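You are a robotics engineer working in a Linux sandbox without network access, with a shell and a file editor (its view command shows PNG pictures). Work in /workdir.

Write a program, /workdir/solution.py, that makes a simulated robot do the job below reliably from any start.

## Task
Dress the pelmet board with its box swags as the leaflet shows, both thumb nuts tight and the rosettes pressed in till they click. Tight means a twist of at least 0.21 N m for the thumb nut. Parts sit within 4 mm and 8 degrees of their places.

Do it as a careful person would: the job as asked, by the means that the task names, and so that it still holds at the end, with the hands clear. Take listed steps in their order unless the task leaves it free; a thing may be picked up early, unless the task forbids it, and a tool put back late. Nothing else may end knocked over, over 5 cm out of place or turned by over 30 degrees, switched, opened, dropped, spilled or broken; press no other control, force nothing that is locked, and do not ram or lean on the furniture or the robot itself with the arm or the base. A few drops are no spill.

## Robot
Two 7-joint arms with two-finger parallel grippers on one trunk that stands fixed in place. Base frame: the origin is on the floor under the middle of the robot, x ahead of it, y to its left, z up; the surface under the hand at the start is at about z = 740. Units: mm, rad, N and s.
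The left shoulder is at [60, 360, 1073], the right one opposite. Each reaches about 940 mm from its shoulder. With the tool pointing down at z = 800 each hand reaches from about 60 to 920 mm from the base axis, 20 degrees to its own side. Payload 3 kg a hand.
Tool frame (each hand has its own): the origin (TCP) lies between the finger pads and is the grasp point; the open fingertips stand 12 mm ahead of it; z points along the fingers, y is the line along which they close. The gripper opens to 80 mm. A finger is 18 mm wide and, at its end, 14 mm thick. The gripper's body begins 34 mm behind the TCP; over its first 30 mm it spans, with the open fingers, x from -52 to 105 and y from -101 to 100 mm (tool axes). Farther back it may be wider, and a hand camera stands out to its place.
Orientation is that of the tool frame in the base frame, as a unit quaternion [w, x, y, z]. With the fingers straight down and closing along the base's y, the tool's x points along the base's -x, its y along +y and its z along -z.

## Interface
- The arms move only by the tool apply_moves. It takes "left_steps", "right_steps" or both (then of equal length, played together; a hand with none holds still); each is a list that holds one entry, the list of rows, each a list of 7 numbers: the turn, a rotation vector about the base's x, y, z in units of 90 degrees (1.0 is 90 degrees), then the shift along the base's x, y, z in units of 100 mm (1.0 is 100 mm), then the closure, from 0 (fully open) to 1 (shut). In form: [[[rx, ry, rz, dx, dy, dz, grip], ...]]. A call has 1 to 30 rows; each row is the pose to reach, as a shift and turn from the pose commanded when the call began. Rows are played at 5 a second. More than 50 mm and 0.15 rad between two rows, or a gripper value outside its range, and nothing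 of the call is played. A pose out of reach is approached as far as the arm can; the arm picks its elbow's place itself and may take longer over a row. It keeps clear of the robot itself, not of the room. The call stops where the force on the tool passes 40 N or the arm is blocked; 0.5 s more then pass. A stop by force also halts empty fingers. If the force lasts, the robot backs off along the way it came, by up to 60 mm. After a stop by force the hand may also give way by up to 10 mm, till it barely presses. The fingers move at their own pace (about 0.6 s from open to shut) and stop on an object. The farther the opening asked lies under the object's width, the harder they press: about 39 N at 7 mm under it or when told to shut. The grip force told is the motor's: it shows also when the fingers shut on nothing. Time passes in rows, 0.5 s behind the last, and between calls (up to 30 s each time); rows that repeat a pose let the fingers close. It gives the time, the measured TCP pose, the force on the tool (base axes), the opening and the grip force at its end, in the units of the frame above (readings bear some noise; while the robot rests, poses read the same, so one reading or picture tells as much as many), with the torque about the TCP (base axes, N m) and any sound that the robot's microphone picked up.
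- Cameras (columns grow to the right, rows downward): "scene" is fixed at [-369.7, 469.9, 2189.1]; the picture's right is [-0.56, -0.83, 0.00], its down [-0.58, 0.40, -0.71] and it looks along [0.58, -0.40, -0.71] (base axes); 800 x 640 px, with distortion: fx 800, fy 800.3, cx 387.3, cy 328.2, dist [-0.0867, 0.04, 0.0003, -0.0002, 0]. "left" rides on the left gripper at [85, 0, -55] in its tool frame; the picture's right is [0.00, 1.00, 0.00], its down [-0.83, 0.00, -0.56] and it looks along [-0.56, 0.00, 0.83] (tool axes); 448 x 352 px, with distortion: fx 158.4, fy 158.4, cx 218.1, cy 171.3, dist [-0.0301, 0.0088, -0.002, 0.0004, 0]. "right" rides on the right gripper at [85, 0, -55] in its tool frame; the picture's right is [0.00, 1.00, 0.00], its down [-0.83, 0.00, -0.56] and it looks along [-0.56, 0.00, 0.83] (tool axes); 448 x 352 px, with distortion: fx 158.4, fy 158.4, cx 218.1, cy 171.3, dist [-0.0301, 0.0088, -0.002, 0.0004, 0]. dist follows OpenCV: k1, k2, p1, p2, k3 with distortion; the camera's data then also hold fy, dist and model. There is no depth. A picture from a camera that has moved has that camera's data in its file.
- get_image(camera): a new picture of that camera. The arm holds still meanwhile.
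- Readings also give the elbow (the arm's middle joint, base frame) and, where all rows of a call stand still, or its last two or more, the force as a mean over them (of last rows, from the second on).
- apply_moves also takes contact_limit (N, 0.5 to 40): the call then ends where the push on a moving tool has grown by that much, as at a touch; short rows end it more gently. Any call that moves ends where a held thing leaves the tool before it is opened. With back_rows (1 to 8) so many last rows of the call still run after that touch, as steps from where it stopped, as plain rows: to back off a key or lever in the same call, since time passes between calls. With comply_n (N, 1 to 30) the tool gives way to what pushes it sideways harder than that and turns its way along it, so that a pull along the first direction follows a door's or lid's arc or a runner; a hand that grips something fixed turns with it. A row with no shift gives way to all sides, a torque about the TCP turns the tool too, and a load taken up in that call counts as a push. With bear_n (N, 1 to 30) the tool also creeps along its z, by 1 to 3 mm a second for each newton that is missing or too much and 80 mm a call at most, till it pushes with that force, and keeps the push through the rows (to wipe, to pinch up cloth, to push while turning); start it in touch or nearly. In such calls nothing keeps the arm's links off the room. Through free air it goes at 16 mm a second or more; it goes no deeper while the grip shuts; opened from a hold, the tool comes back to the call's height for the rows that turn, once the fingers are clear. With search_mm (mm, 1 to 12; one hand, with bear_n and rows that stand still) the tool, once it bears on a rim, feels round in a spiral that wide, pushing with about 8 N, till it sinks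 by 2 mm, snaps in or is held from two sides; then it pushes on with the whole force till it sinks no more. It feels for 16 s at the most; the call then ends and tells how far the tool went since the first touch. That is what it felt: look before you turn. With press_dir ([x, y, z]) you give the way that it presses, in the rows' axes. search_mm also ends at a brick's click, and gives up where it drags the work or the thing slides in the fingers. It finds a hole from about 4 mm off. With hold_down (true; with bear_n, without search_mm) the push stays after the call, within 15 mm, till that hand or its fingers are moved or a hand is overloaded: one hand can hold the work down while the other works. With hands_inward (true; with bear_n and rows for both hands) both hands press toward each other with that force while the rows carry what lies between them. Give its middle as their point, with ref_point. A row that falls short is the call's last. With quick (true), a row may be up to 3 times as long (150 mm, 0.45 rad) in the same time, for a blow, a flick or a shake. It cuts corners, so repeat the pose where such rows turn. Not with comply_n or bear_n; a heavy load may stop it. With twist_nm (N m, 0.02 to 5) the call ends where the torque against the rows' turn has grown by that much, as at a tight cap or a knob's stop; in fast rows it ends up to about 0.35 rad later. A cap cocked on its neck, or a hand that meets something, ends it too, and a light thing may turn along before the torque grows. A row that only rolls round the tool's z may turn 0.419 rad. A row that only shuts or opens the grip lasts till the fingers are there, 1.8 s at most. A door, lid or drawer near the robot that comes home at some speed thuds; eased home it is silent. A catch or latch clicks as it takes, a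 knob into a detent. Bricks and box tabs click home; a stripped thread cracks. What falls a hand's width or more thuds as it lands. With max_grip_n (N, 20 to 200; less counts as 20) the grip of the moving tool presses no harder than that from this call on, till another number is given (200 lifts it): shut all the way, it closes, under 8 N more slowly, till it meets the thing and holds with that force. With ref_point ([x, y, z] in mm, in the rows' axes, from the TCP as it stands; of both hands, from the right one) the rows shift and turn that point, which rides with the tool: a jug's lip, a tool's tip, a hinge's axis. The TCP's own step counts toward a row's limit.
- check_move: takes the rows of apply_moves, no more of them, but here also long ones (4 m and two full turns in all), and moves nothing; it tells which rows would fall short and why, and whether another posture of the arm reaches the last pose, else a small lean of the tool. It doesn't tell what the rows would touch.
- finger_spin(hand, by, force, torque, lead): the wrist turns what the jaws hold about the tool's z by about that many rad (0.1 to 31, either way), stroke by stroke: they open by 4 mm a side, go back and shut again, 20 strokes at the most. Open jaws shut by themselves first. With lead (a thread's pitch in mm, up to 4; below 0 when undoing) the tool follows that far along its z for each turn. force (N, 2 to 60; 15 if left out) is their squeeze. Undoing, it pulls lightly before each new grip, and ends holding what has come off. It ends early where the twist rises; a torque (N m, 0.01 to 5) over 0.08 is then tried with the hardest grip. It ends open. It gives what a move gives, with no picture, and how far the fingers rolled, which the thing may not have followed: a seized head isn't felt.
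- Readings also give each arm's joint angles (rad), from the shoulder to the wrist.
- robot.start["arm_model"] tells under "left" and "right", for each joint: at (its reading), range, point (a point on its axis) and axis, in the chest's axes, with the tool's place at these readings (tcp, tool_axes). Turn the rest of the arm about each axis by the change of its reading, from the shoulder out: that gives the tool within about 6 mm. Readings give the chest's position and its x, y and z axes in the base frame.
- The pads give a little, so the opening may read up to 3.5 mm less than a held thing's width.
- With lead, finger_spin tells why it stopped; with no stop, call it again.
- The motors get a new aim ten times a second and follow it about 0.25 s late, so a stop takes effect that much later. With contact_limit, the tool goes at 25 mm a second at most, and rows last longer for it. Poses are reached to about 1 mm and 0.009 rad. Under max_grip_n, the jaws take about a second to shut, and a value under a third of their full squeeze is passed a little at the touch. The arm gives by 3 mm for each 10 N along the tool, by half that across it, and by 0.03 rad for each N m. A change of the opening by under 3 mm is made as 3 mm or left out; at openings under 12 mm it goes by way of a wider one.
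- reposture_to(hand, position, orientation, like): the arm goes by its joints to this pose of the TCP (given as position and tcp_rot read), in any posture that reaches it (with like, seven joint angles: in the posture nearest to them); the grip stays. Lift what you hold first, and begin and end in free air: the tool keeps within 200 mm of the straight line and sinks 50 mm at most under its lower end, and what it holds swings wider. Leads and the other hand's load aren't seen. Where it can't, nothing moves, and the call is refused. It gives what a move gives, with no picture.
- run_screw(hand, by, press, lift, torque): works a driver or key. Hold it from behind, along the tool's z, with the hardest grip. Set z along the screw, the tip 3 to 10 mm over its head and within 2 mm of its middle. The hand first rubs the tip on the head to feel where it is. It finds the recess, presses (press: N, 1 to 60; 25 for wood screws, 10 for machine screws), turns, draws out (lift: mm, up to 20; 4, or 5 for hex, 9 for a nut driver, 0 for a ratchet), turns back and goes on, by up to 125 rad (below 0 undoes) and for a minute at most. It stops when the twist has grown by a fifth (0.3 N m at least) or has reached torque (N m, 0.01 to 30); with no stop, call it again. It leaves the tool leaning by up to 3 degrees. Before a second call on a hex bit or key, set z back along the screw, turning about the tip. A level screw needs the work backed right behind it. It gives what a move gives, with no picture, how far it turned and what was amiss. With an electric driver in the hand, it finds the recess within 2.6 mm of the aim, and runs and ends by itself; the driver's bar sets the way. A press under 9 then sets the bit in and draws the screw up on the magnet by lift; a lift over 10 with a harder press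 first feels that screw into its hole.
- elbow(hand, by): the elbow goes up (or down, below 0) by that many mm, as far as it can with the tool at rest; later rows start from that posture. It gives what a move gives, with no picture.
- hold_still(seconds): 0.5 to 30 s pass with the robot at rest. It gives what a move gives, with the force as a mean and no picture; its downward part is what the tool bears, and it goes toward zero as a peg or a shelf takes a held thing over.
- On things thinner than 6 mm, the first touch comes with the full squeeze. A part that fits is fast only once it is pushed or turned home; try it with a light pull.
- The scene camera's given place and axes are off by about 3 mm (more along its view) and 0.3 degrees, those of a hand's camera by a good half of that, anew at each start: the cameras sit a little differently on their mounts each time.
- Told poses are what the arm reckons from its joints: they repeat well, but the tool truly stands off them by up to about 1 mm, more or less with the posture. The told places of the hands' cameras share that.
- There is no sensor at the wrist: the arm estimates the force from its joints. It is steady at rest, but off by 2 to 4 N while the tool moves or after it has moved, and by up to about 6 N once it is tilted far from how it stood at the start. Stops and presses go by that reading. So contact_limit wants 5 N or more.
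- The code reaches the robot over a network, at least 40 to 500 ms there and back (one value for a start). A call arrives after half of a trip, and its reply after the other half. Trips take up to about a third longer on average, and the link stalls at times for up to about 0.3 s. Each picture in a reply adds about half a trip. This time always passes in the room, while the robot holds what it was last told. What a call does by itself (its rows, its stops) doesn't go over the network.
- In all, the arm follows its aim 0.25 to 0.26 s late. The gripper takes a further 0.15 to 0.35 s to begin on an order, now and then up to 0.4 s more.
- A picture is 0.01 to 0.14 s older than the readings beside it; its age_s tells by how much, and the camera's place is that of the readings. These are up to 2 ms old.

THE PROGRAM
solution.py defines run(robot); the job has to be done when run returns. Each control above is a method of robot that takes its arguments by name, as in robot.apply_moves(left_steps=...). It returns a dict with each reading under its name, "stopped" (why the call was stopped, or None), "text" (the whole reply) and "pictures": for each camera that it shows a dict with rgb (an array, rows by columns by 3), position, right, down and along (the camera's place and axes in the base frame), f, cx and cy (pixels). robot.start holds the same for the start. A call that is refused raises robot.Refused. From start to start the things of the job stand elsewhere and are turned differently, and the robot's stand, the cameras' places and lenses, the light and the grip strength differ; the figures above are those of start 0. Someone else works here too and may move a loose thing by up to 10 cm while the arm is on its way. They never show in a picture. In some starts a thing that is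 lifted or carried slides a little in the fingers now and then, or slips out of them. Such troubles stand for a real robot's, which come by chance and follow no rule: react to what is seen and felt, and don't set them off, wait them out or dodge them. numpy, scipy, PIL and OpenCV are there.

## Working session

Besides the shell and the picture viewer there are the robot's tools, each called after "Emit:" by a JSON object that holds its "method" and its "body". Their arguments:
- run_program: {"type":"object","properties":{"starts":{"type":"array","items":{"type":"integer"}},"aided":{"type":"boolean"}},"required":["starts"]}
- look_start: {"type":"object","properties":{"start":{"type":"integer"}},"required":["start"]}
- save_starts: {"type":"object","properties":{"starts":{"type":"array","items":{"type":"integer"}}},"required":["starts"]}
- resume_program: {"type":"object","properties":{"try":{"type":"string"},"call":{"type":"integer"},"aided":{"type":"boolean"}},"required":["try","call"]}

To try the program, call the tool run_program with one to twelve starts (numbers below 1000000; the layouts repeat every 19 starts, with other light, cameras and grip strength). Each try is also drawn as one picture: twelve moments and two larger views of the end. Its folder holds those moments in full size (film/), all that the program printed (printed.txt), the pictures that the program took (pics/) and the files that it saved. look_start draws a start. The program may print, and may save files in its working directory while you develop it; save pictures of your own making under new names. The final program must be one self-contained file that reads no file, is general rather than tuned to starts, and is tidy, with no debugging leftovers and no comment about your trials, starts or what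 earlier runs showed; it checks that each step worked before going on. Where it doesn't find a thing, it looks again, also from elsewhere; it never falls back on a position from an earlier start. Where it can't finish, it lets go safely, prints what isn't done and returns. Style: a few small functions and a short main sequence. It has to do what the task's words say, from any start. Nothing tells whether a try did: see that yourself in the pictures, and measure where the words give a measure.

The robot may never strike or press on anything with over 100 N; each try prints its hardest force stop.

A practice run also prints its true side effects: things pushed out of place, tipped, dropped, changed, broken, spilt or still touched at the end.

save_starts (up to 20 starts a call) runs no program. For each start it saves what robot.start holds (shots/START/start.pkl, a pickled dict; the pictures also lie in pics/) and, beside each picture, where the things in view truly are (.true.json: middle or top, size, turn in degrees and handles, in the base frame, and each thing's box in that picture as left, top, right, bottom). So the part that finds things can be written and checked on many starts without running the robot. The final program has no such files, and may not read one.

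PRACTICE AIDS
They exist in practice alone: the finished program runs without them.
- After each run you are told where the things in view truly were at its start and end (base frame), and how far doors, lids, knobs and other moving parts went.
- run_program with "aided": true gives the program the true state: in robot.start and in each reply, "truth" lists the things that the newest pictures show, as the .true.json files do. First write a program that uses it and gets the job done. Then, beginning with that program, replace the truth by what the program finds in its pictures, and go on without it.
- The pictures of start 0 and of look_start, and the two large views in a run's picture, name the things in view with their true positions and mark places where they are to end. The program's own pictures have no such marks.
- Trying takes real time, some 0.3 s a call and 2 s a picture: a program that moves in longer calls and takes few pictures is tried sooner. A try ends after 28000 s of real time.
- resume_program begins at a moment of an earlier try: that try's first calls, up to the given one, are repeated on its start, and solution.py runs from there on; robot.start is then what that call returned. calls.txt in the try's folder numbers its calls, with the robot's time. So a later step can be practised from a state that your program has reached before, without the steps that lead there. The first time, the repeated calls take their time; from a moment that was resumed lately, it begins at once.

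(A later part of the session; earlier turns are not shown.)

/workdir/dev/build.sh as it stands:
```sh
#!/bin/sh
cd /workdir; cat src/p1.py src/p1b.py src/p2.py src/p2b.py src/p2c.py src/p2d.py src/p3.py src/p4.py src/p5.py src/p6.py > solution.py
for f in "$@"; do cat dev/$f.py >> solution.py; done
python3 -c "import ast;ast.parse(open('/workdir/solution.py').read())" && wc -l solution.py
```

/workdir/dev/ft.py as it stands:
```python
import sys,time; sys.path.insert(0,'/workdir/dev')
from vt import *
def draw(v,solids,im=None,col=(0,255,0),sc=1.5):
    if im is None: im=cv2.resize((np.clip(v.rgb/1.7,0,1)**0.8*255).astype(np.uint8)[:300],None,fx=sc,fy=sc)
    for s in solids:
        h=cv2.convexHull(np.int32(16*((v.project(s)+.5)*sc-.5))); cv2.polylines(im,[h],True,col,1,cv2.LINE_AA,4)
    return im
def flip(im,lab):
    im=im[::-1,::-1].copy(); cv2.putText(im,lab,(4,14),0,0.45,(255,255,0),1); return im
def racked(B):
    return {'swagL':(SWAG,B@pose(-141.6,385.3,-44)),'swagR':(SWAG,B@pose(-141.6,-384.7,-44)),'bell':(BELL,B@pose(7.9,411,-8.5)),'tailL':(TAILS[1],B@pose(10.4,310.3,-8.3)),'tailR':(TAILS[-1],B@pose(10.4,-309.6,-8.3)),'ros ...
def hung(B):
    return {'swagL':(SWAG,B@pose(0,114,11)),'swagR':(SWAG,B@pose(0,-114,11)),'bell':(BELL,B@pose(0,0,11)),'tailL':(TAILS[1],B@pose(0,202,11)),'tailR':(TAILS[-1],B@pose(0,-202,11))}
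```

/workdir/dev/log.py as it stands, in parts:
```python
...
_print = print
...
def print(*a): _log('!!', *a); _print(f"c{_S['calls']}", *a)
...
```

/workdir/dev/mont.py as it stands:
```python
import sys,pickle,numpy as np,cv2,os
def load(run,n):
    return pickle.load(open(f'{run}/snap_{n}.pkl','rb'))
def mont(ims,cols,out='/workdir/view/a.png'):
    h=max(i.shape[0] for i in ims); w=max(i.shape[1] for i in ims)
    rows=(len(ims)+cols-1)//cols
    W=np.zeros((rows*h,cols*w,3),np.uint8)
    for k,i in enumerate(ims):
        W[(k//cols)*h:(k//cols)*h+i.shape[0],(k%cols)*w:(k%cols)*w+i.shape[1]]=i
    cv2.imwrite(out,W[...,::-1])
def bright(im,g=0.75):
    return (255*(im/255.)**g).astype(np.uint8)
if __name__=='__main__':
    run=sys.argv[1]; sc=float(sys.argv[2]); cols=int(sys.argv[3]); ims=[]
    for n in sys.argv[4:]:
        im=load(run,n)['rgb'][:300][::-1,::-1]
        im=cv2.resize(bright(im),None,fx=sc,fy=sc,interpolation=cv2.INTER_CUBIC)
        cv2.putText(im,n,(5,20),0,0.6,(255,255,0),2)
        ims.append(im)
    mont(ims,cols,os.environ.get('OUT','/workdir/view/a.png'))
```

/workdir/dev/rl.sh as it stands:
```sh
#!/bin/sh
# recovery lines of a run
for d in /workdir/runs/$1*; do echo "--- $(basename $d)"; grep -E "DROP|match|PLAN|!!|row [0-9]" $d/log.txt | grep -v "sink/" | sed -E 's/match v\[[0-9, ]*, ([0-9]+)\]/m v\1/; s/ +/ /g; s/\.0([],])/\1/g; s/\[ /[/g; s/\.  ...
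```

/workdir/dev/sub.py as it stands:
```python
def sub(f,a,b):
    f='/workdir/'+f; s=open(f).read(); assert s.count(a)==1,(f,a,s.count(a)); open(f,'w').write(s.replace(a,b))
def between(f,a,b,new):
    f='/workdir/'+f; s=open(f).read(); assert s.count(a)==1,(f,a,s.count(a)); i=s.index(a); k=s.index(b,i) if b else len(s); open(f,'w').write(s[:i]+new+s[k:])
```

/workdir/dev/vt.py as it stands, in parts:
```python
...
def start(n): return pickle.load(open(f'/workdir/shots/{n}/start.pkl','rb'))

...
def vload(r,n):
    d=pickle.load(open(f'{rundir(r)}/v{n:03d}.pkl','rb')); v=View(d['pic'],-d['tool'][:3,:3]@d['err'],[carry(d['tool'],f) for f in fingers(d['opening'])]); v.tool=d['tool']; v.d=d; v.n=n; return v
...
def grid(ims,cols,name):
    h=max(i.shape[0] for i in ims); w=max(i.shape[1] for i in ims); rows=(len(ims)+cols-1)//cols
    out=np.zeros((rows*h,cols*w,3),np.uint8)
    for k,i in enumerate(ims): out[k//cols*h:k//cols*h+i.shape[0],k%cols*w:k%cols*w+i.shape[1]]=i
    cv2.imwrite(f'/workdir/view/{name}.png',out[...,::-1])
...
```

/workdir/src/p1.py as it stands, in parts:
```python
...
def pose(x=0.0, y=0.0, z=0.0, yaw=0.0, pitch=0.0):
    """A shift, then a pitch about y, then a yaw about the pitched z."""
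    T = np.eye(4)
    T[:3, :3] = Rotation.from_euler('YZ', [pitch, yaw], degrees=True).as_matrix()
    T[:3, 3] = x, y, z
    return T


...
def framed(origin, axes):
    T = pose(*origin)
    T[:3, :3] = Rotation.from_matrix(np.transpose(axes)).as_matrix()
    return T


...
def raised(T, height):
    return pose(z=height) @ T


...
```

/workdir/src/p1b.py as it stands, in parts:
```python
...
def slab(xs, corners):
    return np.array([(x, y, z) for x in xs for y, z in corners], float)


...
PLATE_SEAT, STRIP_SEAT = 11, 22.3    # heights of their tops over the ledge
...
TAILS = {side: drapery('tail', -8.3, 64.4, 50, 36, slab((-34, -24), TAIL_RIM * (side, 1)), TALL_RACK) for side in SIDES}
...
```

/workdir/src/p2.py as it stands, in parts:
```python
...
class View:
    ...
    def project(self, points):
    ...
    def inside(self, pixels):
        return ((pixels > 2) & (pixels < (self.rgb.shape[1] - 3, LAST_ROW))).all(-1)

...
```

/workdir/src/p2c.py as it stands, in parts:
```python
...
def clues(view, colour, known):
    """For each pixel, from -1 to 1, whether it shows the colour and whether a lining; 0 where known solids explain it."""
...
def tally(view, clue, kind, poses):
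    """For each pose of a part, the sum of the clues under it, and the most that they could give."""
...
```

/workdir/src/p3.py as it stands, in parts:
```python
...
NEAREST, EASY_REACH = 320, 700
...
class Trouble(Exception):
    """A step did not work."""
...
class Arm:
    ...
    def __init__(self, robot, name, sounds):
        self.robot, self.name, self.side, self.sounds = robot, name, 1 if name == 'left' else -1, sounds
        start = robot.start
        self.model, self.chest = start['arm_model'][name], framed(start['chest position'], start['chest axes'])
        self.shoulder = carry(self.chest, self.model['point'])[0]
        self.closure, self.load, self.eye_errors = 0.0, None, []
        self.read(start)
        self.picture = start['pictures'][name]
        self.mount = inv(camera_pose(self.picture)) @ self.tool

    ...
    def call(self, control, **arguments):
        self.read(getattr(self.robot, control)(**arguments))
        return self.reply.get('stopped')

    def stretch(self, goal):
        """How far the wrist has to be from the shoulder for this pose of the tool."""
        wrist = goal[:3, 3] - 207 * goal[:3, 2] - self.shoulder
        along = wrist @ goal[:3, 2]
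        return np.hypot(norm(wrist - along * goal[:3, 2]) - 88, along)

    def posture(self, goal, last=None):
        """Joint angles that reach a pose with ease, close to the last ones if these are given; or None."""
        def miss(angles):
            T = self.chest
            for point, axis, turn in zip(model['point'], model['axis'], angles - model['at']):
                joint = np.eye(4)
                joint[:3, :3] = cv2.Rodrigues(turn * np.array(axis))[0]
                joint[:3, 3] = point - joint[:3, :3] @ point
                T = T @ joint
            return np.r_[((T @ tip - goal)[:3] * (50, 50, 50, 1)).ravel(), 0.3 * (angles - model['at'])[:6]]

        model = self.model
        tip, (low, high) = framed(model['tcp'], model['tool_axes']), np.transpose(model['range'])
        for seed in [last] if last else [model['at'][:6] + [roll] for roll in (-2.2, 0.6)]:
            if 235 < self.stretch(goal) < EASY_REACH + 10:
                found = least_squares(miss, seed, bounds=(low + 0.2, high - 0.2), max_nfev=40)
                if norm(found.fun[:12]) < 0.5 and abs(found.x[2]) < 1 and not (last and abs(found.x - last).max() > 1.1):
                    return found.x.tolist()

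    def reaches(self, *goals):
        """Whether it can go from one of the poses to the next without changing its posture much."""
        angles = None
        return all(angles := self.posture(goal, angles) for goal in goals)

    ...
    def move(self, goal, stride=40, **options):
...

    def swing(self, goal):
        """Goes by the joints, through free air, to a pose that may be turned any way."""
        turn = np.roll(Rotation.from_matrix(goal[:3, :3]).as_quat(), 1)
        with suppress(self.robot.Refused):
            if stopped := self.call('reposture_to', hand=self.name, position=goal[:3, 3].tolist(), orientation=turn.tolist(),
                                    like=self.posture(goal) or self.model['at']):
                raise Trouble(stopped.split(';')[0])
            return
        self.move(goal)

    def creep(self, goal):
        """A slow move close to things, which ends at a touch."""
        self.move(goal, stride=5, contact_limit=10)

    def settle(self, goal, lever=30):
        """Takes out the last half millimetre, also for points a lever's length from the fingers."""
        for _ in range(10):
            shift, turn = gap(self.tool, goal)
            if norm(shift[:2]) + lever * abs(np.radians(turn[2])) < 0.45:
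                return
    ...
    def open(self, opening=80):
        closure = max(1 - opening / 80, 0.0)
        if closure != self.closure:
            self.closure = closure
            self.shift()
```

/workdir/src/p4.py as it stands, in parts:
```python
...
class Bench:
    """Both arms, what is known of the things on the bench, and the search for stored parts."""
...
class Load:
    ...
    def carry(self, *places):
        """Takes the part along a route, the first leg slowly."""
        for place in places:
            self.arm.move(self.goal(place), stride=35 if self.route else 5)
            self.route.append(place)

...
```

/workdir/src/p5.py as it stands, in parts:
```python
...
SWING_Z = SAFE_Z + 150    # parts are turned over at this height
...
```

```bash
cd /workdir && cat dev/pt.py; cat dev/x23.py | head -40; cat dev/t2.py
```

```text
import sys,time,os; sys.path.insert(0,'/workdir/dev')
from ft import *
exec(''.join(open(f'/workdir/src/{n}.py').read() for n in ('p3','p4','p5','p6')))
class FakeRobot:
    def __init__(s,start): s.start=start
def kind_of(name,body):
    for k in (SWAG,BELL,TAILS[1],TAILS[-1],STRIP,NUT,ROSETTE):
        if k.name==name and k.body[0].shape==body[0].shape and np.allclose(k.body[0],body[0],atol=8): return k
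def plans_of(r):
    out=[]
    for name,body,part,goals,obstacles,board,start in pickle.load(open(rundir(r)+'/plans.pkl','rb')):
        b=Bench(FakeRobot(start)); b.board=board; arms={a.name:a for a in b.arms}
        out.append((b,kind_of(name,body),part,[Grip(arms[n],t,w) for n,t,w in goals],obstacles))
    return out
def wire(solids,board,cols,name='a',span=(-260,120,-250,250),sc=1.6):
    ims=[]
    x0,x1,y0,y1=span
    for proj,size in ((lambda p:np.c_[y1-p[:,1],x1-p[:,0]],(y1-y0,x1-x0)),(lambda p:np.c_[p[:,0]-x0,180-p[:,2]],(x1-x0,380))):
        im=np.full((int(size[1]*sc),int(size[0]*sc),3),255,np.uint8)
        for ss,c in zip(solids,cols):
            for s in ss:
                h=cv2.convexHull(np.int32(16*sc*proj(carry(inv(board),s)))); cv2.polylines(im,[h],True,c,1,cv2.LINE_AA,4)
        ims.append(im)
    return ims

from scipy.optimize import least_squares
def fk(arm, q):
    m = arm.robot.start['arm_model'][arm.name]; s = arm.robot.start
    T = pose(*s['chest position']); T[:3, :3] = np.transpose(s['chest axes'])
    for p, a, d in zip(m['point'], m['axis'], np.subtract(q, m['at'])):
        T = T @ twist(np.r_[p, np.degrees(d) * np.array(a)]) @ pose(*np.negative(p))
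    E = pose(*m['tcp']); E[:3, :3] = np.transpose(m['tool_axes'])
    return T @ E
def ik(arm, goal):
    m = arm.robot.start['arm_model'][arm.name]; lo, hi = np.transpose(m['range']); home = np.array(m['at']); best = None
    for roll in (-2.4, 1):
        r = least_squares(lambda q: np.r_[np.concatenate(gap(fk(arm, q), goal)), 0.3 * (q - home)[:6]], np.r_[home[:6], roll], bounds=(lo + .15, hi - .15), max_nfev=30)
        if best is None or r.cost < best.cost: best = r
    return best.x, norm(best.fun[:6])
def swing(arm, goal):
    q, e = ik(arm, goal); _log('ik', arm.name, q, e)
    try:
        r = arm.call('reposture_to', hand=arm.name, position=goal[:3, 3].tolist(), orientation=np.roll(Rotation.from_matrix(goal[:3, :3]).as_quat(), 1).tolist(), like=q.tolist())
        _log('   ->', np.array(arm.reply[arm.name + '_joint angles']), np.concatenate(gap(arm.tool, goal)), arm.reply['clock'], arm.reply['text'][:200].replace('\n', ' | '))
    except arm.robot.Refused as e: _log('refused', e)
def frame(origin, z, y):
    T = pose(*origin); z = np.array(z, float); y = np.array(y, float); T[:3, :3] = np.transpose([np.cross(y, z), y, z]); return T
def both(bench):
    for arm in bench.arms: arm.look()
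    bench.arms[0].robot.get_image(camera='scene')
def run(robot):
    bench = Bench(robot); attempt(survey, bench)
    right, left = bench.arms
    part, = bench.find(TAIL, rack_lookouts(1))
    grip = plate_grips(bench, TAIL)[1][1]
    part = home_in(left, TAIL, part, raised(grip, 45))
    load = Load(left, TAIL, part, grip).__enter__()
    load.carry(part @ pose(-68, 0, 25), part @ pose(-100, 0, 250))
    g2 = frame((-32, 0, -65), (1, 0, 0), (0, 1, 0))
    if g2[2, 0] > 0: g2 = g2 @ pose(yaw=180)
    s = np.sqrt(.5)
    want = [(0.3, -s, -s), (0.3, s, -s)]
    R = Rotation.align_vectors(want, [grip[:3, 2], g2[:3, 2]])[0].as_matrix()
    meet = pose(600, 0, 1150); meet[:3, :3] = R
from pt import *
D,B,start=pickle.load(open('set1.pkl','rb'))
b=Bench(FakeRobot(start)); b.board=B; R=racked(B); H=hung(B)
cases=[]
for r,name,L,S in D:
    kind=R[name][0]; part=B@L
    parts=[H['swagL'],H['swagR'],(STRIP,B@S)]+{'bell':[R['tailL'],R['tailR']],'tailL':[H['bell'],R['tailR']],'tailR':[H['bell'],H['tailL']]}[name]
    b.racks=[carry(T,s) for k,T in R.values() for s in k.rack]
    place=H[name][1]@pose(-42,0,26); goals=[g for g in plate_grips(b,kind) if g.arm.stretch(place@g.tool)<EASY_REACH]
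    cases.append((r,b,kind,part,goals,b.obstacles(parts)))
for r,i in (('046_start0',0),('046_start1',0),('046_start1',-1)): cases.append((r,*plans_of(r)[i]))
for r,b,kind,part,goals,obst in cases:
    t=time.time()
    try:
        chain,route=plan(b,kind,part,goals,obst)
        s=str([(g.arm.name[0], g.tool[:3, 3].round(0).tolist(), round(g.width)) for g in chain])+str((inv(b.board)@part@chain[0].tool)[:3,2].round(1))+str((b.local(route[1])-b.local(part)).round(0))
    except Trouble as e: s='NONE'
    print(r,kind.name,carry(inv(b.board)@part,middle(kind))[0].round(0),s,'%.1fs'%(time.time()-t))
```

```bash
cd /workdir && cat > /tmp/e1.py <<'EOF'
import sys; sys.path.insert(0,'/workdir/dev')
from sub import *
between('src/p3.py','    def posture(self, goal, last=None):','    def reaches(','''    def tool_at(self, angles):
        T = self.chest
        for point, axis, turn in zip(self.model['point'], self.model['axis'], angles - self.model['at']):
            joint = np.eye(4)
            joint[:3, :3] = cv2.Rodrigues(turn * np.array(axis))[0]
            joint[:3, 3] = point - joint[:3, :3] @ point
            T = T @ joint
        return T @ self.tip

    def posture(self, goal, last=None):
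        """Joint angles that reach a pose with ease, close to the last ones if these are given; or None."""
        def miss(angles):
            return np.r_[((self.tool_at(angles) - goal)[:3] * (50, 50, 50, 1)).ravel(), 0.3 * (angles - home)[:6]]

        home, (low, high) = self.model['at'], np.transpose(self.model['range'])
        for seed in [last] if last else [home[:6] + [roll] for roll in (-2.2, 0.6)]:
            if 235 < self.stretch(goal) < EASY_REACH + 10:
                found = least_squares(miss, seed, bounds=(low + 0.2, high - 0.2), max_nfev=40)
                if norm(found.fun[:12]) < 0.5 and abs(found.x[2]) < 1 and not (last and abs(found.x - last).max() > 1.1):
                    return found.x.tolist()

''')
sub('src/p3.py',"        self.shoulder = carry(self.chest, self.model['point'])[0]\n","        self.shoulder, self.tip = carry(self.chest, self.model['point'])[0], framed(self.model['tcp'], self.model['tool_axes'])\n")
EOF
python3 /tmp/e1.py
cat > dev/x25.py <<'EOF'

def run(robot):
    import pickle
    P = pickle.load(open('/workdir/runs/048_start5/plans.pkl', 'rb'))[-1]
    now = dict(robot.start); robot.start.update({k: v for k, v in P[-1].items() if k not in now or k == 'pictures'})
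    bench = Bench(robot); bench.board = P[-2]
    arm = bench.arms[0]; q0 = np.array(now['right_joint angles']); _print('q0', q0, arm.tool[:3, 3], arm.tool_at(q0)[:3, 3])
    goal = bench.board @ pose(-42, 0, 26 + PLATE_SEAT); goal = raised(goal, SWING_Z - goal[2, 3]) @ P[3][0][1]
    _print([g[0] for g in P[3]])
    for g in P[3]:
      if g[0] == 'right':
        goal = bench.board @ pose(-42, 0, 26 + PLATE_SEAT); goal = raised(goal, SWING_Z - goal[2, 3]) @ g[1]
        q1 = np.array(arm.posture(goal)); _print('q1', q1, goal[:3, 3], g[2])
        for s in np.linspace(0, 1, 7): _print(arm.tool_at(q0 + s * (q1 - q0))[:3, 3].round())
    turn = np.roll(Rotation.from_matrix(goal[:3, :3]).as_quat(), 1)
    try: _print(robot.reposture_to(hand='right', position=goal[:3, 3].tolist(), orientation=turn.tolist(), like=q1.tolist())['text'][:300])
    except robot.Refused as e: _print('REFUSED', e)
EOF
dev/build.sh log x25
```

```text
1394 solution.py
```

Emit:
{"method": "resume_program", "body": {"try": "048_start5", "call": 278}}

```text
start 5: the program ran to its end; ended at 705 s after 1 calls; force stops 1, the hardest at 42 N; side effects: pm bell is still touched; picture: runs/049_start5/film.png
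truly, at the start (base frame, mm): sample swag middle [587.0, 235.0, 815.0], turned -90.0 degrees; sample swag middle [587.0, -535.0, 815.0], turned -90.0 degrees; pleated tail middle [733.0, 160.0, 832.0], turned -90.0 degrees; pleated tail middle [733.0, -460.0, 832.0], turned -90.0 degrees; fabric bell middle [732.0, 260.0, 858.0], turned -90.0 degrees; cover strip middle [641.0, -157.0, 756.0], turned -87.0 degrees; thumb nut middle [552.0, -100.0, 747.0], turned -100.0 degrees; gold rosette middle [760.0, -554.0, 814.0], turned -90.0 degrees; thumb nut middle [552.0, -173.0, 747.0], turned -115.0 degrees; gold rosette middle [760.0, -626.0, 814.0], turned -90.0 degrees
truly, at the end (base frame, mm): sample swag middle [727.0, -36.0, 870.0], turned -90.0 degrees; sample swag middle [727.0, -265.0, 870.0], turned -90.0 degrees; pleated tail middle [733.0, 161.0, 832.0], turned -91.0 degrees; pleated tail middle [733.0, -460.0, 832.0], turned -90.0 degrees; fabric bell middle [620.0, -6.0, 1161.0], turned 0.0 degrees; cover strip middle [599.0, -157.0, 756.0], turned -90.0 degrees; thumb nut middle [543.0, -31.0, 747.0], turned -100.0 degrees; gold rosette middle [760.0, -554.0, 814.0], turned -90.0 degrees; thumb nut middle [541.0, -280.0, 747.0], turned -114.0 degrees; gold rosette middle [760.0, -626.0, 814.0], turned -90.0 degrees
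q0 [0.24 0.04 0.1  1.99 1.52 1.09 0.83] [ 603.1  -13.8 1208.7] [ 602.18  -13.01 1208.3 ]
['right', 'right', 'left']
q1 [ 0.23  0.33  0.11  1.33 -0.04  1.49 -1.22] [ 681.9  -150.85 1189.6 ] 48.400000000000006
[ 602.  -13. 1208.]
[ 601.  -10. 1205.]
[ 605.  -18. 1196.]
[ 616.  -37. 1187.]
[ 633.  -67. 1180.]
[ 656. -105. 1180.]
[ 682. -151. 1190.]
q1 [ 0.23  0.08  0.13  1.8  -0.21  0.86 -2.68] [ 685.9  -150.88 1190.6 ] 58.0
[ 602.  -13. 1208.]
[ 602.  -27. 1184.]
[ 609.  -49. 1167.]
[ 622.  -75. 1158.]
[ 641. -103. 1159.]
[ 663. -129. 1170.]
[ 686. -151. 1191.]
REFUSED it found no way there; nothing moved
```

```bash
cd /workdir && grep PLAN runs/048_start5/log.txt | cut -c1-200 && cat > dev/x25.py <<'EOF'

def run(robot):
    import pickle
    P = pickle.load(open('/workdir/runs/048_start5/plans.pkl', 'rb'))[-1]
    now = dict(robot.start); robot.start.update({k: v for k, v in P[-1].items() if k not in now or k == 'pictures'})
    bench = Bench(robot); bench.board = P[-2]
    arm = bench.arms[0]; q0 = np.array(now['right_joint angles']); _print('q0', q0, arm.tool[:3, 3], now['left_position'])
    def go(goal, q):
        turn = np.roll(Rotation.from_matrix(goal[:3, :3]).as_quat(), 1)
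        try:
            r = robot.reposture_to(hand='right', position=goal[:3, 3].tolist(), orientation=turn.tolist(), like=list(q)); _print('OK', np.array(q), np.array(r['right_joint angles']), r['clock']); return True
        except robot.Refused as e: _print('REFUSED', np.array(q), e)
    for g in P[3][1::-1]:
        goal = bench.board @ pose(-42, 0, 26 + PLATE_SEAT); goal = raised(goal, SWING_Z - goal[2, 3]) @ g[1]
        q1 = np.array(arm.posture(goal))
        if not go(goal, q1):
            for s in (0.25, 0.5, 0.75, 1):
                q = q0 + s * (q1 - q0); go(arm.tool_at(q), q)
        go(arm.tool_at(q0), q0)
EOF
dev/build.sh log x25
```

```text
   PLAN [('l', [-9.0, 0.0, 6.0], [0.4, 0.0, -0.9], 58)] down [ 0.49  0.03 -0.87] out [-10.  -1.  27.] 1s
   PLAN [('l', [-39.0, 0.0, -45.0], [1.0, 0.0, -0.3], 44), ('r', [-32.0, 0.0, -104.0], [-0.7, 0.0, 0.7], 60), ('l', [-9.0, 0.0, 6.0], [0.4, 0.0, -0.9], 58)] down [ 0.08 -0.   -1.  ] out [-2.  0. 30.] 
   PLAN [('l', [-32.0, 0.0, -47.0], [1.0, 0.0, -0.3], 44), ('r', [-32.0, 0.0, -104.0], [-0.7, 0.0, 0.7], 60), ('l', [-9.0, 0.0, 6.0], [0.4, 0.0, -0.9], 58)] down [ 0.08 -0.   -1.  ] out [-2.  0. 30.] 
1396 solution.py
```

Emit:
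{"method": "resume_program", "body": {"try": "048_start5", "call": 278}}

```text
start 5: the program ran to its end; ended at 718 s after 8 calls; force stops 0; side effects: pm bell is still touched; picture: runs/050_start5/film.png
truly, at the start (base frame, mm): sample swag middle [587.0, 235.0, 815.0], turned -90.0 degrees; sample swag middle [587.0, -535.0, 815.0], turned -90.0 degrees; pleated tail middle [733.0, 160.0, 832.0], turned -90.0 degrees; pleated tail middle [733.0, -460.0, 832.0], turned -90.0 degrees; fabric bell middle [732.0, 260.0, 858.0], turned -90.0 degrees; cover strip middle [641.0, -157.0, 756.0], turned -87.0 degrees; thumb nut middle [552.0, -100.0, 747.0], turned -100.0 degrees; gold rosette middle [760.0, -554.0, 814.0], turned -90.0 degrees; thumb nut middle [552.0, -173.0, 747.0], turned -115.0 degrees; gold rosette middle [760.0, -626.0, 814.0], turned -90.0 degrees
truly, at the end (base frame, mm): sample swag middle [727.0, -36.0, 870.0], turned -90.0 degrees; sample swag middle [727.0, -265.0, 870.0], turned -90.0 degrees; pleated tail middle [733.0, 161.0, 832.0], turned -91.0 degrees; pleated tail middle [733.0, -460.0, 832.0], turned -90.0 degrees; fabric bell middle [681.0, -103.0, 1169.0], turned -179.0 degrees; cover strip middle [599.0, -157.0, 756.0], turned -90.0 degrees; thumb nut middle [543.0, -31.0, 747.0], turned -100.0 degrees; gold rosette middle [760.0, -554.0, 814.0], turned -90.0 degrees; thumb nut middle [541.0, -280.0, 747.0], turned -114.0 degrees; gold rosette middle [760.0, -626.0, 814.0], turned -90.0 degrees
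q0 [0.24 0.04 0.1  1.99 1.52 1.09 0.83] [ 603.1  -13.8 1208.7] [400.1, 560.0, 1182.5]
REFUSED [ 0.23  0.08  0.13  1.8  -0.21  0.86 -2.68] it found no way there; nothing moved
OK [ 0.24  0.05  0.11  1.94  1.09  1.03 -0.04] [ 0.24  0.04  0.1   1.95  1.09  1.03 -0.04] 707.5
OK [ 0.23  0.06  0.12  1.9   0.66  0.98 -0.92] [ 0.24  0.06  0.11  1.9   0.66  0.98 -0.92] 709.8
OK [ 0.23  0.07  0.12  1.85  0.22  0.92 -1.8 ] [ 0.23  0.07  0.13  1.85  0.23  0.92 -1.81] 712.0
OK [ 0.23  0.08  0.13  1.8  -0.21  0.86 -2.68] [ 0.21  0.08  0.14  1.8  -0.21  0.87 -2.68] 714.2
REFUSED [0.24 0.04 0.1  1.99 1.52 1.09 0.83] it found no way there; nothing moved
OK [ 0.23  0.33  0.11  1.33 -0.04  1.49 -1.22] [ 0.28  0.33  0.06  1.33 -0.02  1.49 -1.23] 717.5
REFUSED [0.24 0.04 0.1  1.99 1.52 1.09 0.83] it found no way there; nothing moved
```

```bash
cd /workdir && cat > /tmp/e1.py <<'EOF'
import sys; sys.path.insert(0,'/workdir/dev')
from sub import *
between('src/p3.py','    def swing(self, goal):','    def creep(','''    def swing(self, goal):
        """Goes by the joints, a stretch at a time, through free air to a pose that may be turned any way."""
        start, end = self.reply[self.name + '_joint angles'], self.posture(goal)
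        if not end:
            return self.move(goal)
        lowest = min(self.tool[2, 3], goal[2, 3])
        path = np.linspace(start, end, int(abs(np.subtract(end, start)).max()) + 2)[1:]
        for angles, T in zip(path, [*map(self.tool_at, path[:-1]), goal]):
            T = raised(T, max(lowest - T[2, 3], 0))
            turn = np.roll(Rotation.from_matrix(T[:3, :3]).as_quat(), 1)
            try:
                stopped = self.call('reposture_to', hand=self.name, position=T[:3, 3].tolist(),
                                    orientation=turn.tolist(), like=angles.tolist())
            except self.robot.Refused:
                stopped = self.move(T)
            if stopped:
                raise Trouble(stopped.split(';')[0])

''')
EOF
python3 /tmp/e1.py; dev/rl.sh 048_start2 190 | tail -32; cat dev/mv.py dev/ft.py
```

```text
--- 048_start2
 DROP bell near [-42 0 37.] call 117
!! the held thing left the tool; 5 more tries
 c150 m v35 q 0.78 centre [-53 -1 -121.] up [-0.04 -0.02 1 ] TRUE [-51 -1 -126.] tilt 1 vs 3 10s
 c158 m v38 q 0.77 centre [-52 -0 -122.] up [-0.04 0 1 ] TRUE [-51 -1 -126.] tilt 1 vs 2 15s
 PLAN [('r', [-29, 0, -6], [0.5, 0, -0.9], 58), ('l', [-32, 0, -104], [0.7, 0, 0.7], 60), ('r', [-13, 0, 5], [0, 0, -1], 48)] down [0.46 0 -0.89] out [-9 -0 28.] 2s
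 c162 m v39 q 0.83 centre [-53 -1 -122.] up [-0.04 -0.01 1 ] TRUE [-51 -1 -126.] tilt 1 vs 3 moved [-0.1 -0.5 0 -0.4 0.1 -0.7] 4s
 c174 m v42 q 0.55 centre [-121 152 245.] up [-0.93 0.36 0.08] TRUE [-120 153 243.] tilt 82 vs 85 moved [1.8 0.4 -3.4 0.3 2.6 1.1] 2s
 c188 m v45 q 0.65 centre [-122 152 248.] up [-0.87 0.34 0.36] TRUE [-122 153 247.] tilt 67 vs 69 moved [2.6 0.3 0 0.4 -0.5 -0.3] 3s
 DROP tail near [-31 310 16.] call 219
!! the held thing left the tool; 5 more tries
 c239 m v57 q 0.63 centre [-76 299 -160.] up [1 -0.01 -0.01] TRUE [-73 302 -160.] tilt 90 vs 91 11s
 c248 m v60 q 0.64 centre [-75 300 -163.] up [1 0.01 0.01] TRUE [-73 302 -160.] tilt 90 vs 89 18s
 PLAN [('r', [3, -0, -6], [-1, 0, -0.3], 64), ('l', [-29, -0, -90], [1, 0, -0.3], 62), ('r', [-14, 0, 5], [0, 0, -1], 50)] down [0.16 0.19 -0.97] out [-3 -4 29.] 6s
 c253 m v61 q 0.62 centre [-75 300 -164.] up [1 -0 0.01] TRUE [-73 302 -160.] tilt 90 vs 89 moved [-1.4 -1.4 0.1 0.4 -0.1 0.9] 10s
 c264 m v64 q 0.65 centre [-115 145 227.] up [-0.01 0.34 0.94] TRUE [-113 146 223.] tilt 20 vs 20 moved [7.1 -0.2 1.2 0 0.8 0 ] 3s
 c277 m v67 q 0.35 centre [-101 142 216.] up [-0.27 0.42 0.86] TRUE [-113 173 221.] tilt 41 vs 30 moved [-7 -3.3 4.6 9.2 -24.1 -6.6] 4s
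!! the fingers missed the tail; 4 more tries
 c309 m v74 q 0.54 centre [-105 505 -101.] up [-0.7 0.12 -0.71] TRUE [-111 540 -177.] tilt 77 vs 135 9s
 c318 m v77 q 0.46 centre [-109 540 -174.] up [-0.97 -0.13 0.22] TRUE [-111 540 -177.] tilt 77 vs 77 13s
 PLAN [('l', [-29, -0, -72], [1, 0, 0], 62), ('r', [-14, 0, 5], [0, 0, -1], 50)] down [0.21 -0.14 -0.97] out [-4 3 29.] 2s
 c322 m v78 q 0.65 centre [-96 539 -180.] up [-0.99 -0.01 0.14] TRUE [-111 540 -177.] tilt 77 vs 82 moved [13.9 7.7 9.6 -3.3 4.3 7.2] 5s
 c333 m v81 q 0.42 centre [-97 173 208.] up [-0.44 0.4 0.8 ] TRUE [-110 194 213.] tilt 44 vs 37 moved [-13.1 -3.5 -8.9 9.4 -20.5 -6.2] 4s
!! the fingers missed the tail; 3 more tries
 c347 t884 l move/apply_ [-109.2 539.16 -138.12 -0.03 -0.46 -0.08] F [0.4, 1, -0.8] o 64.0 row 21 (left hand): touch 
 c365 m v88 q 0.44 centre [-167 530 -167.] up [-0.89 -0.36 0.27] TRUE [-159 539 -179.] tilt 76 vs 74 9s
 c374 m v91 q 0.45 centre [-159 540 -177.] up [-0.97 -0.1 0.24] TRUE [-159 539 -179.] tilt 76 vs 76 13s
 PLAN [('l', [-29, -0, -72], [1, 0, 0], 62), ('r', [-14, 0, 5], [0, 0, -1], 50)] down [0.24 -0.11 -0.97] out [-5 2 29.] 2s
 c378 m v92 q 0.65 centre [-146 534 -179.] up [-0.93 -0.36 0.11] TRUE [-159 539 -179.] tilt 76 vs 84 moved [16.2 -5.2 10.2 -3 7.1 -14.6] 4s
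 c379 t984 l move/apply_ [-138.7 540.09 -155.52 -18.8 -7.01 -1.11] F [-0.6, -0.3, 0.2] o 79.9 row 12 (left hand): touch 
!! stopped in row 12 (left hand): the force on the tool changed by as much as was asked; 2 more tries
import sys; sys.path.insert(0,'/workdir/dev')
from ft import *
def mshow(r,last,which=None,sc=1.0):
    M=[m for m in pickle.load(open(rundir(r)+'/matches.pkl','rb')) if m[0][-1]==last][0]
    ns,name,body,lining,T,T0,cl,*_=M; ims=[]
    for k in which or range(len(ns)):
        v=vload(r,ns[k]); im=(np.clip(v.rgb/1.7,0,1)**0.8*255).astype(np.uint8); c=cl[k]
        im[c==0]=im[c==0]//2+np.array((0,0,110),np.uint8); im[c>30]=(255,40,40)
        im=cv2.resize(im[:300],None,fx=sc,fy=sc)
        ims.append(flip(draw(v,[carry(T,s) for s in body],im,sc=sc),f'{r} v{ns[k]}'))
    return ims
if __name__=='__main__':
    ims=[]
    for a in sys.argv[1:]:
        r,last,*w=a.split(':'); ims+=mshow(r,int(last),[int(x) for x in w[0].split(',')] if w else None)
    grid(ims,3,'a')
import sys,time; sys.path.insert(0,'/workdir/dev')
from vt import *
def draw(v,solids,im=None,col=(0,255,0),sc=1.5):
    if im is None: im=cv2.resize((np.clip(v.rgb/1.7,0,1)**0.8*255).astype(np.uint8)[:300],None,fx=sc,fy=sc)
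    for s in solids:
        h=cv2.convexHull(np.int32(16*((v.project(s)+.5)*sc-.5))); cv2.polylines(im,[h],True,col,1,cv2.LINE_AA,4)
    return im
def flip(im,lab):
    im=im[::-1,::-1].copy(); cv2.putText(im,lab,(4,14),0,0.45,(255,255,0),1); return im
def racked(B):
    return {'swagL':(SWAG,B@pose(-141.6,385.3,-44)),'swagR':(SWAG,B@pose(-141.6,-384.7,-44)),'bell':(BELL,B@pose(7.9,411,-8.5)),'tailL':(TAILS[1],B@pose(10.4,310.3,-8.3)),'tailR':(TAILS[-1],B@pose(10.4,-309.6,-8.3)),'ros1':(ROSETTE,B@pose(46.5,-404,-102.3)),'ros2':(ROSETTE,B@pose(46.5,-476,-102.3))}
def hung(B):
    return {'swagL':(SWAG,B@pose(0,114,11)),'swagR':(SWAG,B@pose(0,-114,11)),'bell':(BELL,B@pose(0,0,11)),'tailL':(TAILS[1],B@pose(0,202,11)),'tailR':(TAILS[-1],B@pose(0,-202,11))}
```

```bash
cd /workdir/dev && python3 mv.py 048_start2:67 048_start2:81 048_start2:78:6,7 048_start2:92:7 048_start0:83 2>&1 | tail -3; cat vt.py | head -60
```

```text
import sys,pickle,glob,numpy as np,cv2
np.set_printoptions(suppress=True,precision=2,linewidth=170)
sys.path.insert(0,'/workdir/dev')
from mont import mont,load,bright
src=''.join(open(f'/workdir/src/{n}.py').read() for n in ('p1','p1b','p2','p2b','p2c','p2d') if glob.glob(f'/workdir/src/{n}.py'))
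exec(src)
def tcp(state,h):
    T=pose(*state[h+'_position']); q=state[h+'_tcp_rot']; T[:3,:3]=Rotation.from_quat([*q[1:],q[0]]).as_matrix(); return T
def six(T): return np.r_[T[:3,3],Rotation.from_matrix(T[:3,:3]).as_rotvec(degrees=True)]
def overlay(view,items,sc=3,crop=True,pad=25,lab='',chan=None,size=None):
    im=(np.clip(view.rgb/1.7,0,1)**0.8*255).astype(np.uint8)
    if chan is not None:
        c=view.rgb@np.array(COLOURS[chan]); im=np.repeat(np.clip(128+c*200,0,255).astype(np.uint8)[...,None],3,2)
    pts=[]
    for shape,T in items:
        for o in shape:
            p,n,off,c=edges(view,o,T,2.5); px=view.project(carry(T,p)); pts.append(np.c_[px,(c>0.03)&(abs(off)<1)])
    pts=np.vstack(pts) if pts else np.zeros((0,3))
    x0,y0,x1,y1=0,0,448,300
    if crop and len(pts):
        x0,y0=np.maximum(pts[:,:2].min(0)-pad,0).astype(int); x1,y1=np.minimum(pts[:,:2].max(0)+pad,(448,300)).astype(int)
    if size: sc=min(size[0]/(x1-x0),size[1]/(y1-y0))
    im=cv2.resize(im[y0:y1,x0:x1],None,fx=sc,fy=sc,interpolation=cv2.INTER_CUBIC)
    for u,v,ok in pts:
        cv2.circle(im,(int(round(((u-x0+.5)*sc-.5)*16)),int(round(((v-y0+.5)*sc-.5)*16))),18,(0,255,0) if ok else (0,160,255),-1,cv2.LINE_AA,4)
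    im=im[::-1,::-1].copy(); cv2.putText(im,lab,(4,14),0,0.45,(255,255,0),1)
    return im
def start(n): return pickle.load(open(f'/workdir/shots/{n}/start.pkl','rb'))

def rundir(r):
    g=glob.glob(f'/workdir/runs/{r}') or glob.glob(f'/workdir/runs/{r}_*'); return g[0]
def vload(r,n):
    d=pickle.load(open(f'{rundir(r)}/v{n:03d}.pkl','rb')); v=View(d['pic'],-d['tool'][:3,:3]@d['err'],[carry(d['tool'],f) for f in fingers(d['opening'])]); v.tool=d['tool']; v.d=d; v.n=n; return v
def fits_of(r): return [(n,who,[Outline(*o) for o in sh],g,sl,p) for n,who,sh,g,sl,p in pickle.load(open(f'{rundir(r)}/fits.pkl','rb'))]
def grid(ims,cols,name):
    h=max(i.shape[0] for i in ims); w=max(i.shape[1] for i in ims); rows=(len(ims)+cols-1)//cols
    out=np.zeros((rows*h,cols*w,3),np.uint8)
    for k,i in enumerate(ims): out[k//cols*h:k//cols*h+i.shape[0],k%cols*w:k%cols*w+i.shape[1]]=i
    cv2.imwrite(f'/workdir/view/{name}.png',out[...,::-1])
def show(r,ns,name='a',cols=2,size=(700,480),crop=True,chan=None,first=True):
    F=fits_of(r); ims=[]
    for n in ns:
        v=vload(r,n); items=[];seen=set()
        for m,who,sh,g,sl,p in F:
            if m==n and not (first and who in seen): items.append((sh,p)); seen.add(who)
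        ims.append(overlay(v,items,crop=crop and bool(items),lab=f'{r} v{n}',size=size,chan=chan))
    grid(ims,cols,name)
```

View /workdir/view/a.png

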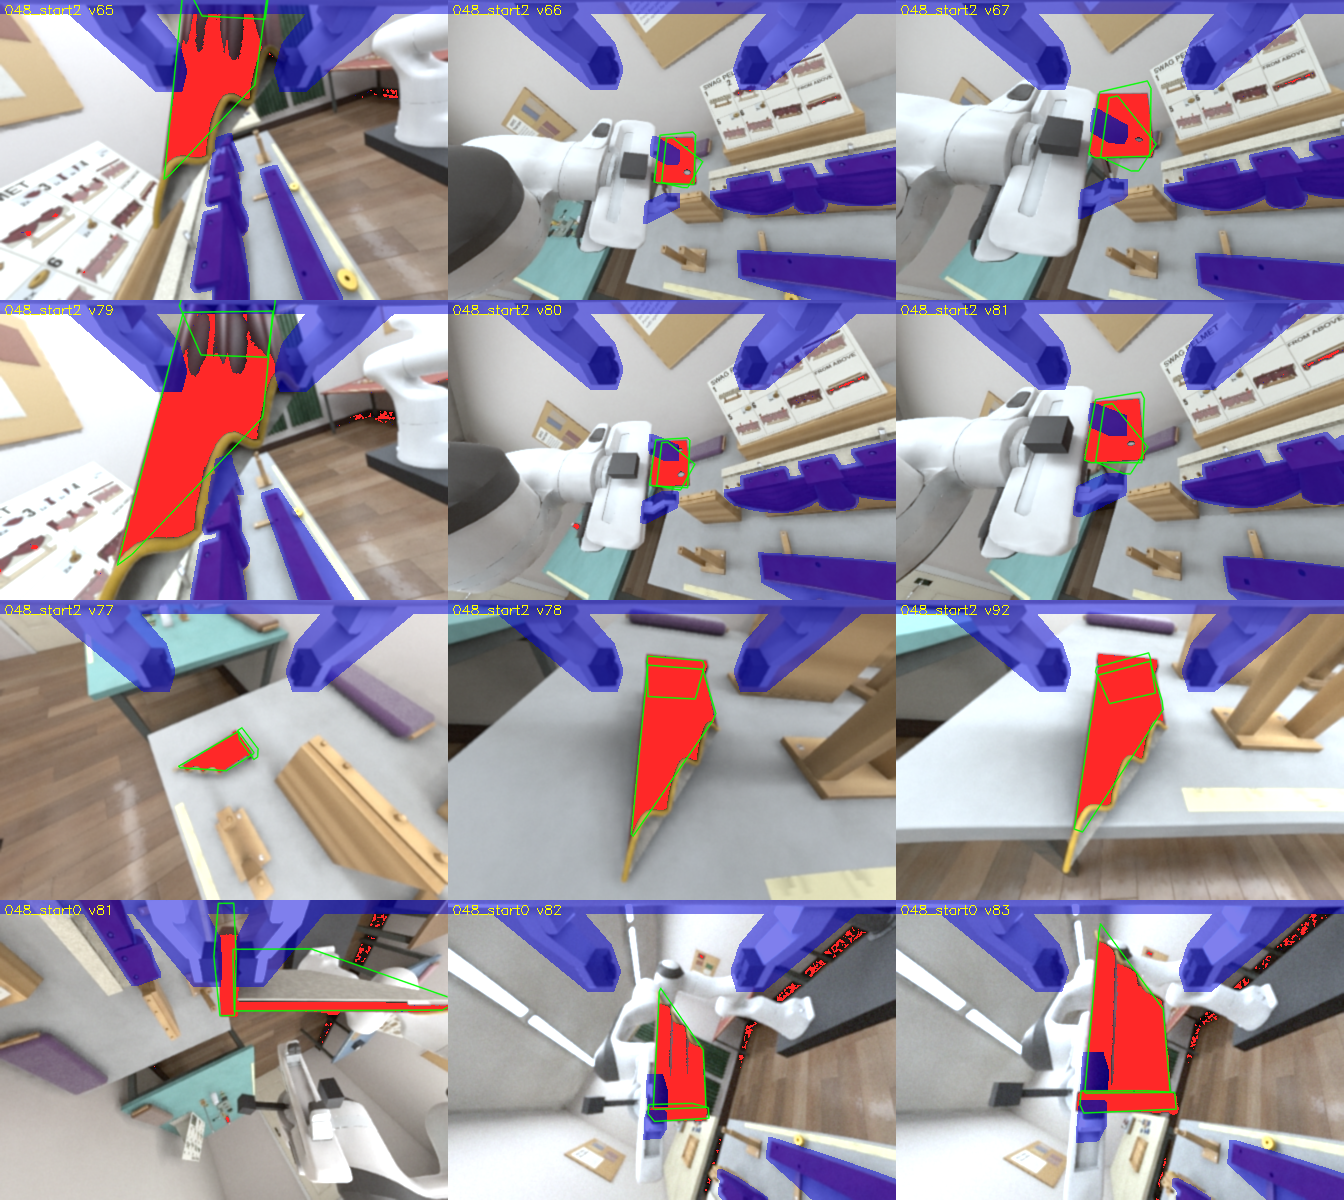

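```bash
cd /workdir/dev && cat > /tmp/v1.py <<'EOF'
import sys; sys.path.insert(0,'/workdir/dev')
from ft import *
ims=[]
r='041_start9'
for n in range(5,25):
    v=vload(r,n); B=v.d['board']; R=racked(B)
    px=v.project(carry(R['tailL'][1],TAILS[1].body[0])); px2=v.project(carry(R['tailR'][1],TAILS[-1].body[0]))
    print(n,np.ptp(px,axis=0).round(),v.inside(px).mean(),np.ptp(px2,axis=0).round(),v.inside(px2).mean())
EOF
python3 /tmp/v1.py
```

```text
5 [87. 48.] 0.0 [37. 48.] 1.0
6 [  6. 137.] 0.0 [ 61. 130.] 1.0
7 [ 11. 127.] 0.0 [ 58. 119.] 1.0
8 [  4. 101.] 0.0 [116.  96.] 1.0
9 [ 11. 265.] 0.0 [228. 255.] 0.25
10 [ 5. 87.] 0.0 [100.  82.] 1.0
11 [29. 71.] 0.0 [32. 68.] 1.0
12 [25. 25.] 0.5 [47. 44.] 1.0
13 [ 7. 44.] 0.0 [23. 79.] 1.0
14 [10. 55.] 0.0 [ 42. 110.] 0.5
15 [ 1. 55.] 0.0 [80. 53.] 1.0
16 [ 4. 44.] 0.0 [11. 78.] 1.0
17 [ 5. 54.] 0.0 [ 16. 111.] 0.25
18 [44. 43.] 1.0 [50. 42.] 0.0
19 [ 78. 135.] 1.0 [ 13. 144.] 0.0
20 [105. 146.] 0.875 [ 12. 156.] 0.0
21 [101.  47.] 1.0 [ 1. 50.] 0.0
22 [ 7. 97.] 0.5 [ 3. 50.] 0.0
23 [ 5. 70.] 1.0 [ 2. 41.] 0.0
24 [32. 66.] 1.0 [34. 68.] 0.0
```

```bash
cd /workdir/dev && cat > /tmp/v1.py <<'EOF'
import sys; sys.path.insert(0,'/workdir/dev')
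from ft import *
ims=[]
r='041_start9'
for n in (6,8,10,19,20,14):
    v=vload(r,n); B=v.d['board']; R=racked(B)
    k=('tailR' if n<18 else 'tailL'); kind,T=R[k]
    if n==14: kind,T=R['swagR']
    sc=4
    im=draw(v,[carry(T,s) for s in kind.body],sc=sc)
    px=v.project(carry(T,np.vstack(kind.body))); x0,y0=np.maximum(px.min(0)-20,0).astype(int)*sc; x1,y1=(px.max(0)+20).astype(int)*sc
    im=im[y0:y1,x0:x1]; f=min(450/im.shape[1],560/im.shape[0]); ims.append(flip(cv2.resize(im,None,fx=f,fy=f,interpolation=cv2.INTER_AREA),f'v{n}'))
grid(ims,3,'a')
EOF
python3 /tmp/v1.py
```

```text
(no output)
```

View /workdir/view/a.png

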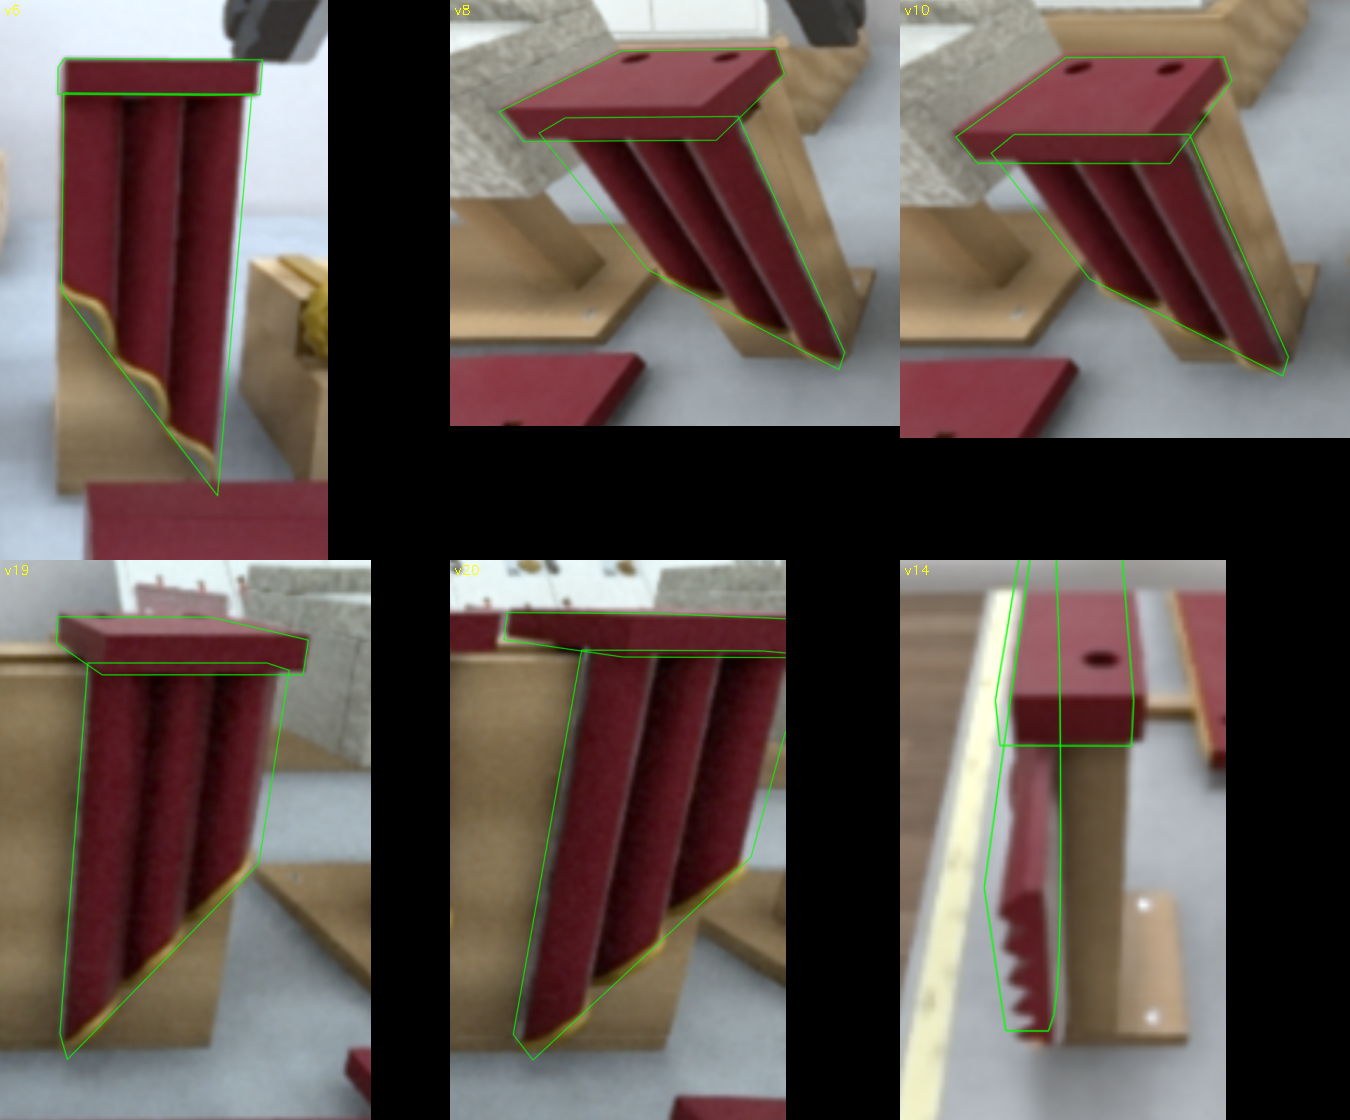

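```bash
cd /workdir/dev && cat > /tmp/v2.py <<'EOF'
import sys; sys.path.insert(0,'/workdir/dev')
from ft import *
from scipy.optimize import minimize
r='041_start9'
V={n:vload(r,n) for n in range(5,25)}
B=V[5].d['board']; R=racked(B)
def sights_for(key):
    kind,T=R[key]; out=[]
    for n,v in V.items():
        px=v.project(carry(T,np.vstack(kind.body)))
        if v.inside(px).mean()>0.8 and np.ptp(px,axis=0).max()>55:
            others=[carry(T2,s) for k,(k2,T2) in R.items() if k!=key for s in k2.body]
            out.append((v,clues(v,'red',others)))
    return out
S={k:sights_for(k) for k in ('tailL','tailR','bell','swagL','swagR')}
print({k:[v.n for v,_ in s] for k,s in S.items()})
def sc(key,drape):
    kind,T=R[key]; k=kind._replace(body=[drape,kind.body[1]],lining=None); t=0
    for v,c in S[key]:
        m=tally(v,c,kind,T[None])[0,1]; t+=tally(v,c,k,T[None])[0,0]/m
    return t/len(S[key])
def tail(p,side): return slab(p[:2],np.array([(p[2],-11),(p[3],-11),(p[3],p[4]),(p[2],p[5])])*(side,1))
def opt(f,p,steps):
    p=np.array(p,float); best=f(p); print('start',p,best)
    for it in range(5):
        for i in range(len(p)):
            for d in (-3,-2,-1,1,2,3):
                q=p.copy(); q[i]+=d*steps[i]; s=f(q)
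                if s>best+1e-4: best,p=s,q
    print('end',p,best)
opt(lambda p:(sc('tailL',tail(p,1))+sc('tailR',tail(p,-1)))/2,(-34,-24,-31.5,31.5,-168,-82),(.5,.5,.5,.5,2,2))
def bell(p): return np.array([(p[0] - depth * np.sin(a), width * np.cos(a), z) for a in np.linspace(0, np.pi, 5) for depth, width, z in ((p[1], p[2], -11), (p[3], p[4], p[5]))])
opt(lambda p:sc('bell',bell(p)),(-24,9,19,16,30,-111),(.5,.5,.5,.5,.5,1))
def swag(p): return slab(p[:2],[(-p[2], -12), (p[2], -12)] + [(y, y * y / p[4] + p[3]) for y in np.linspace(-p[2], p[2], 9)])
opt(lambda p:(sc('swagL',swag(p))+sc('swagR',swag(p)))/2,(-22,-13,109,-130,165),(.5,.5,1,1,3))
EOF
python3 /tmp/v2.py
```

```text
{'tailL': [18, 19, 20, 21, 23, 24], 'tailR': [5, 6, 7, 8, 10, 11, 12, 13, 15, 16], 'bell': [19, 20, 21, 22, 23], 'swagL': [18, 21, 22, 23, 24], 'swagR': [5, 11, 12, 13, 15, 16]}
start [ -34.   -24.   -31.5   31.5 -168.   -82. ] 0.6091904463150966
end [ -32.5  -27.5  -28.    29.  -158.   -80. ] 0.6792208934216046
start [ -24.    9.   19.   16.   30. -111.] 0.6887640420470449
end [ -25.    10.    19.5   12.5   31.  -113. ] 0.7012391425454196
start [ -22.  -13.  109. -130.  165.] 0.40396757673384426
end [ -19.5  -15.   108.  -127.   153. ] 0.4410928885375199
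```

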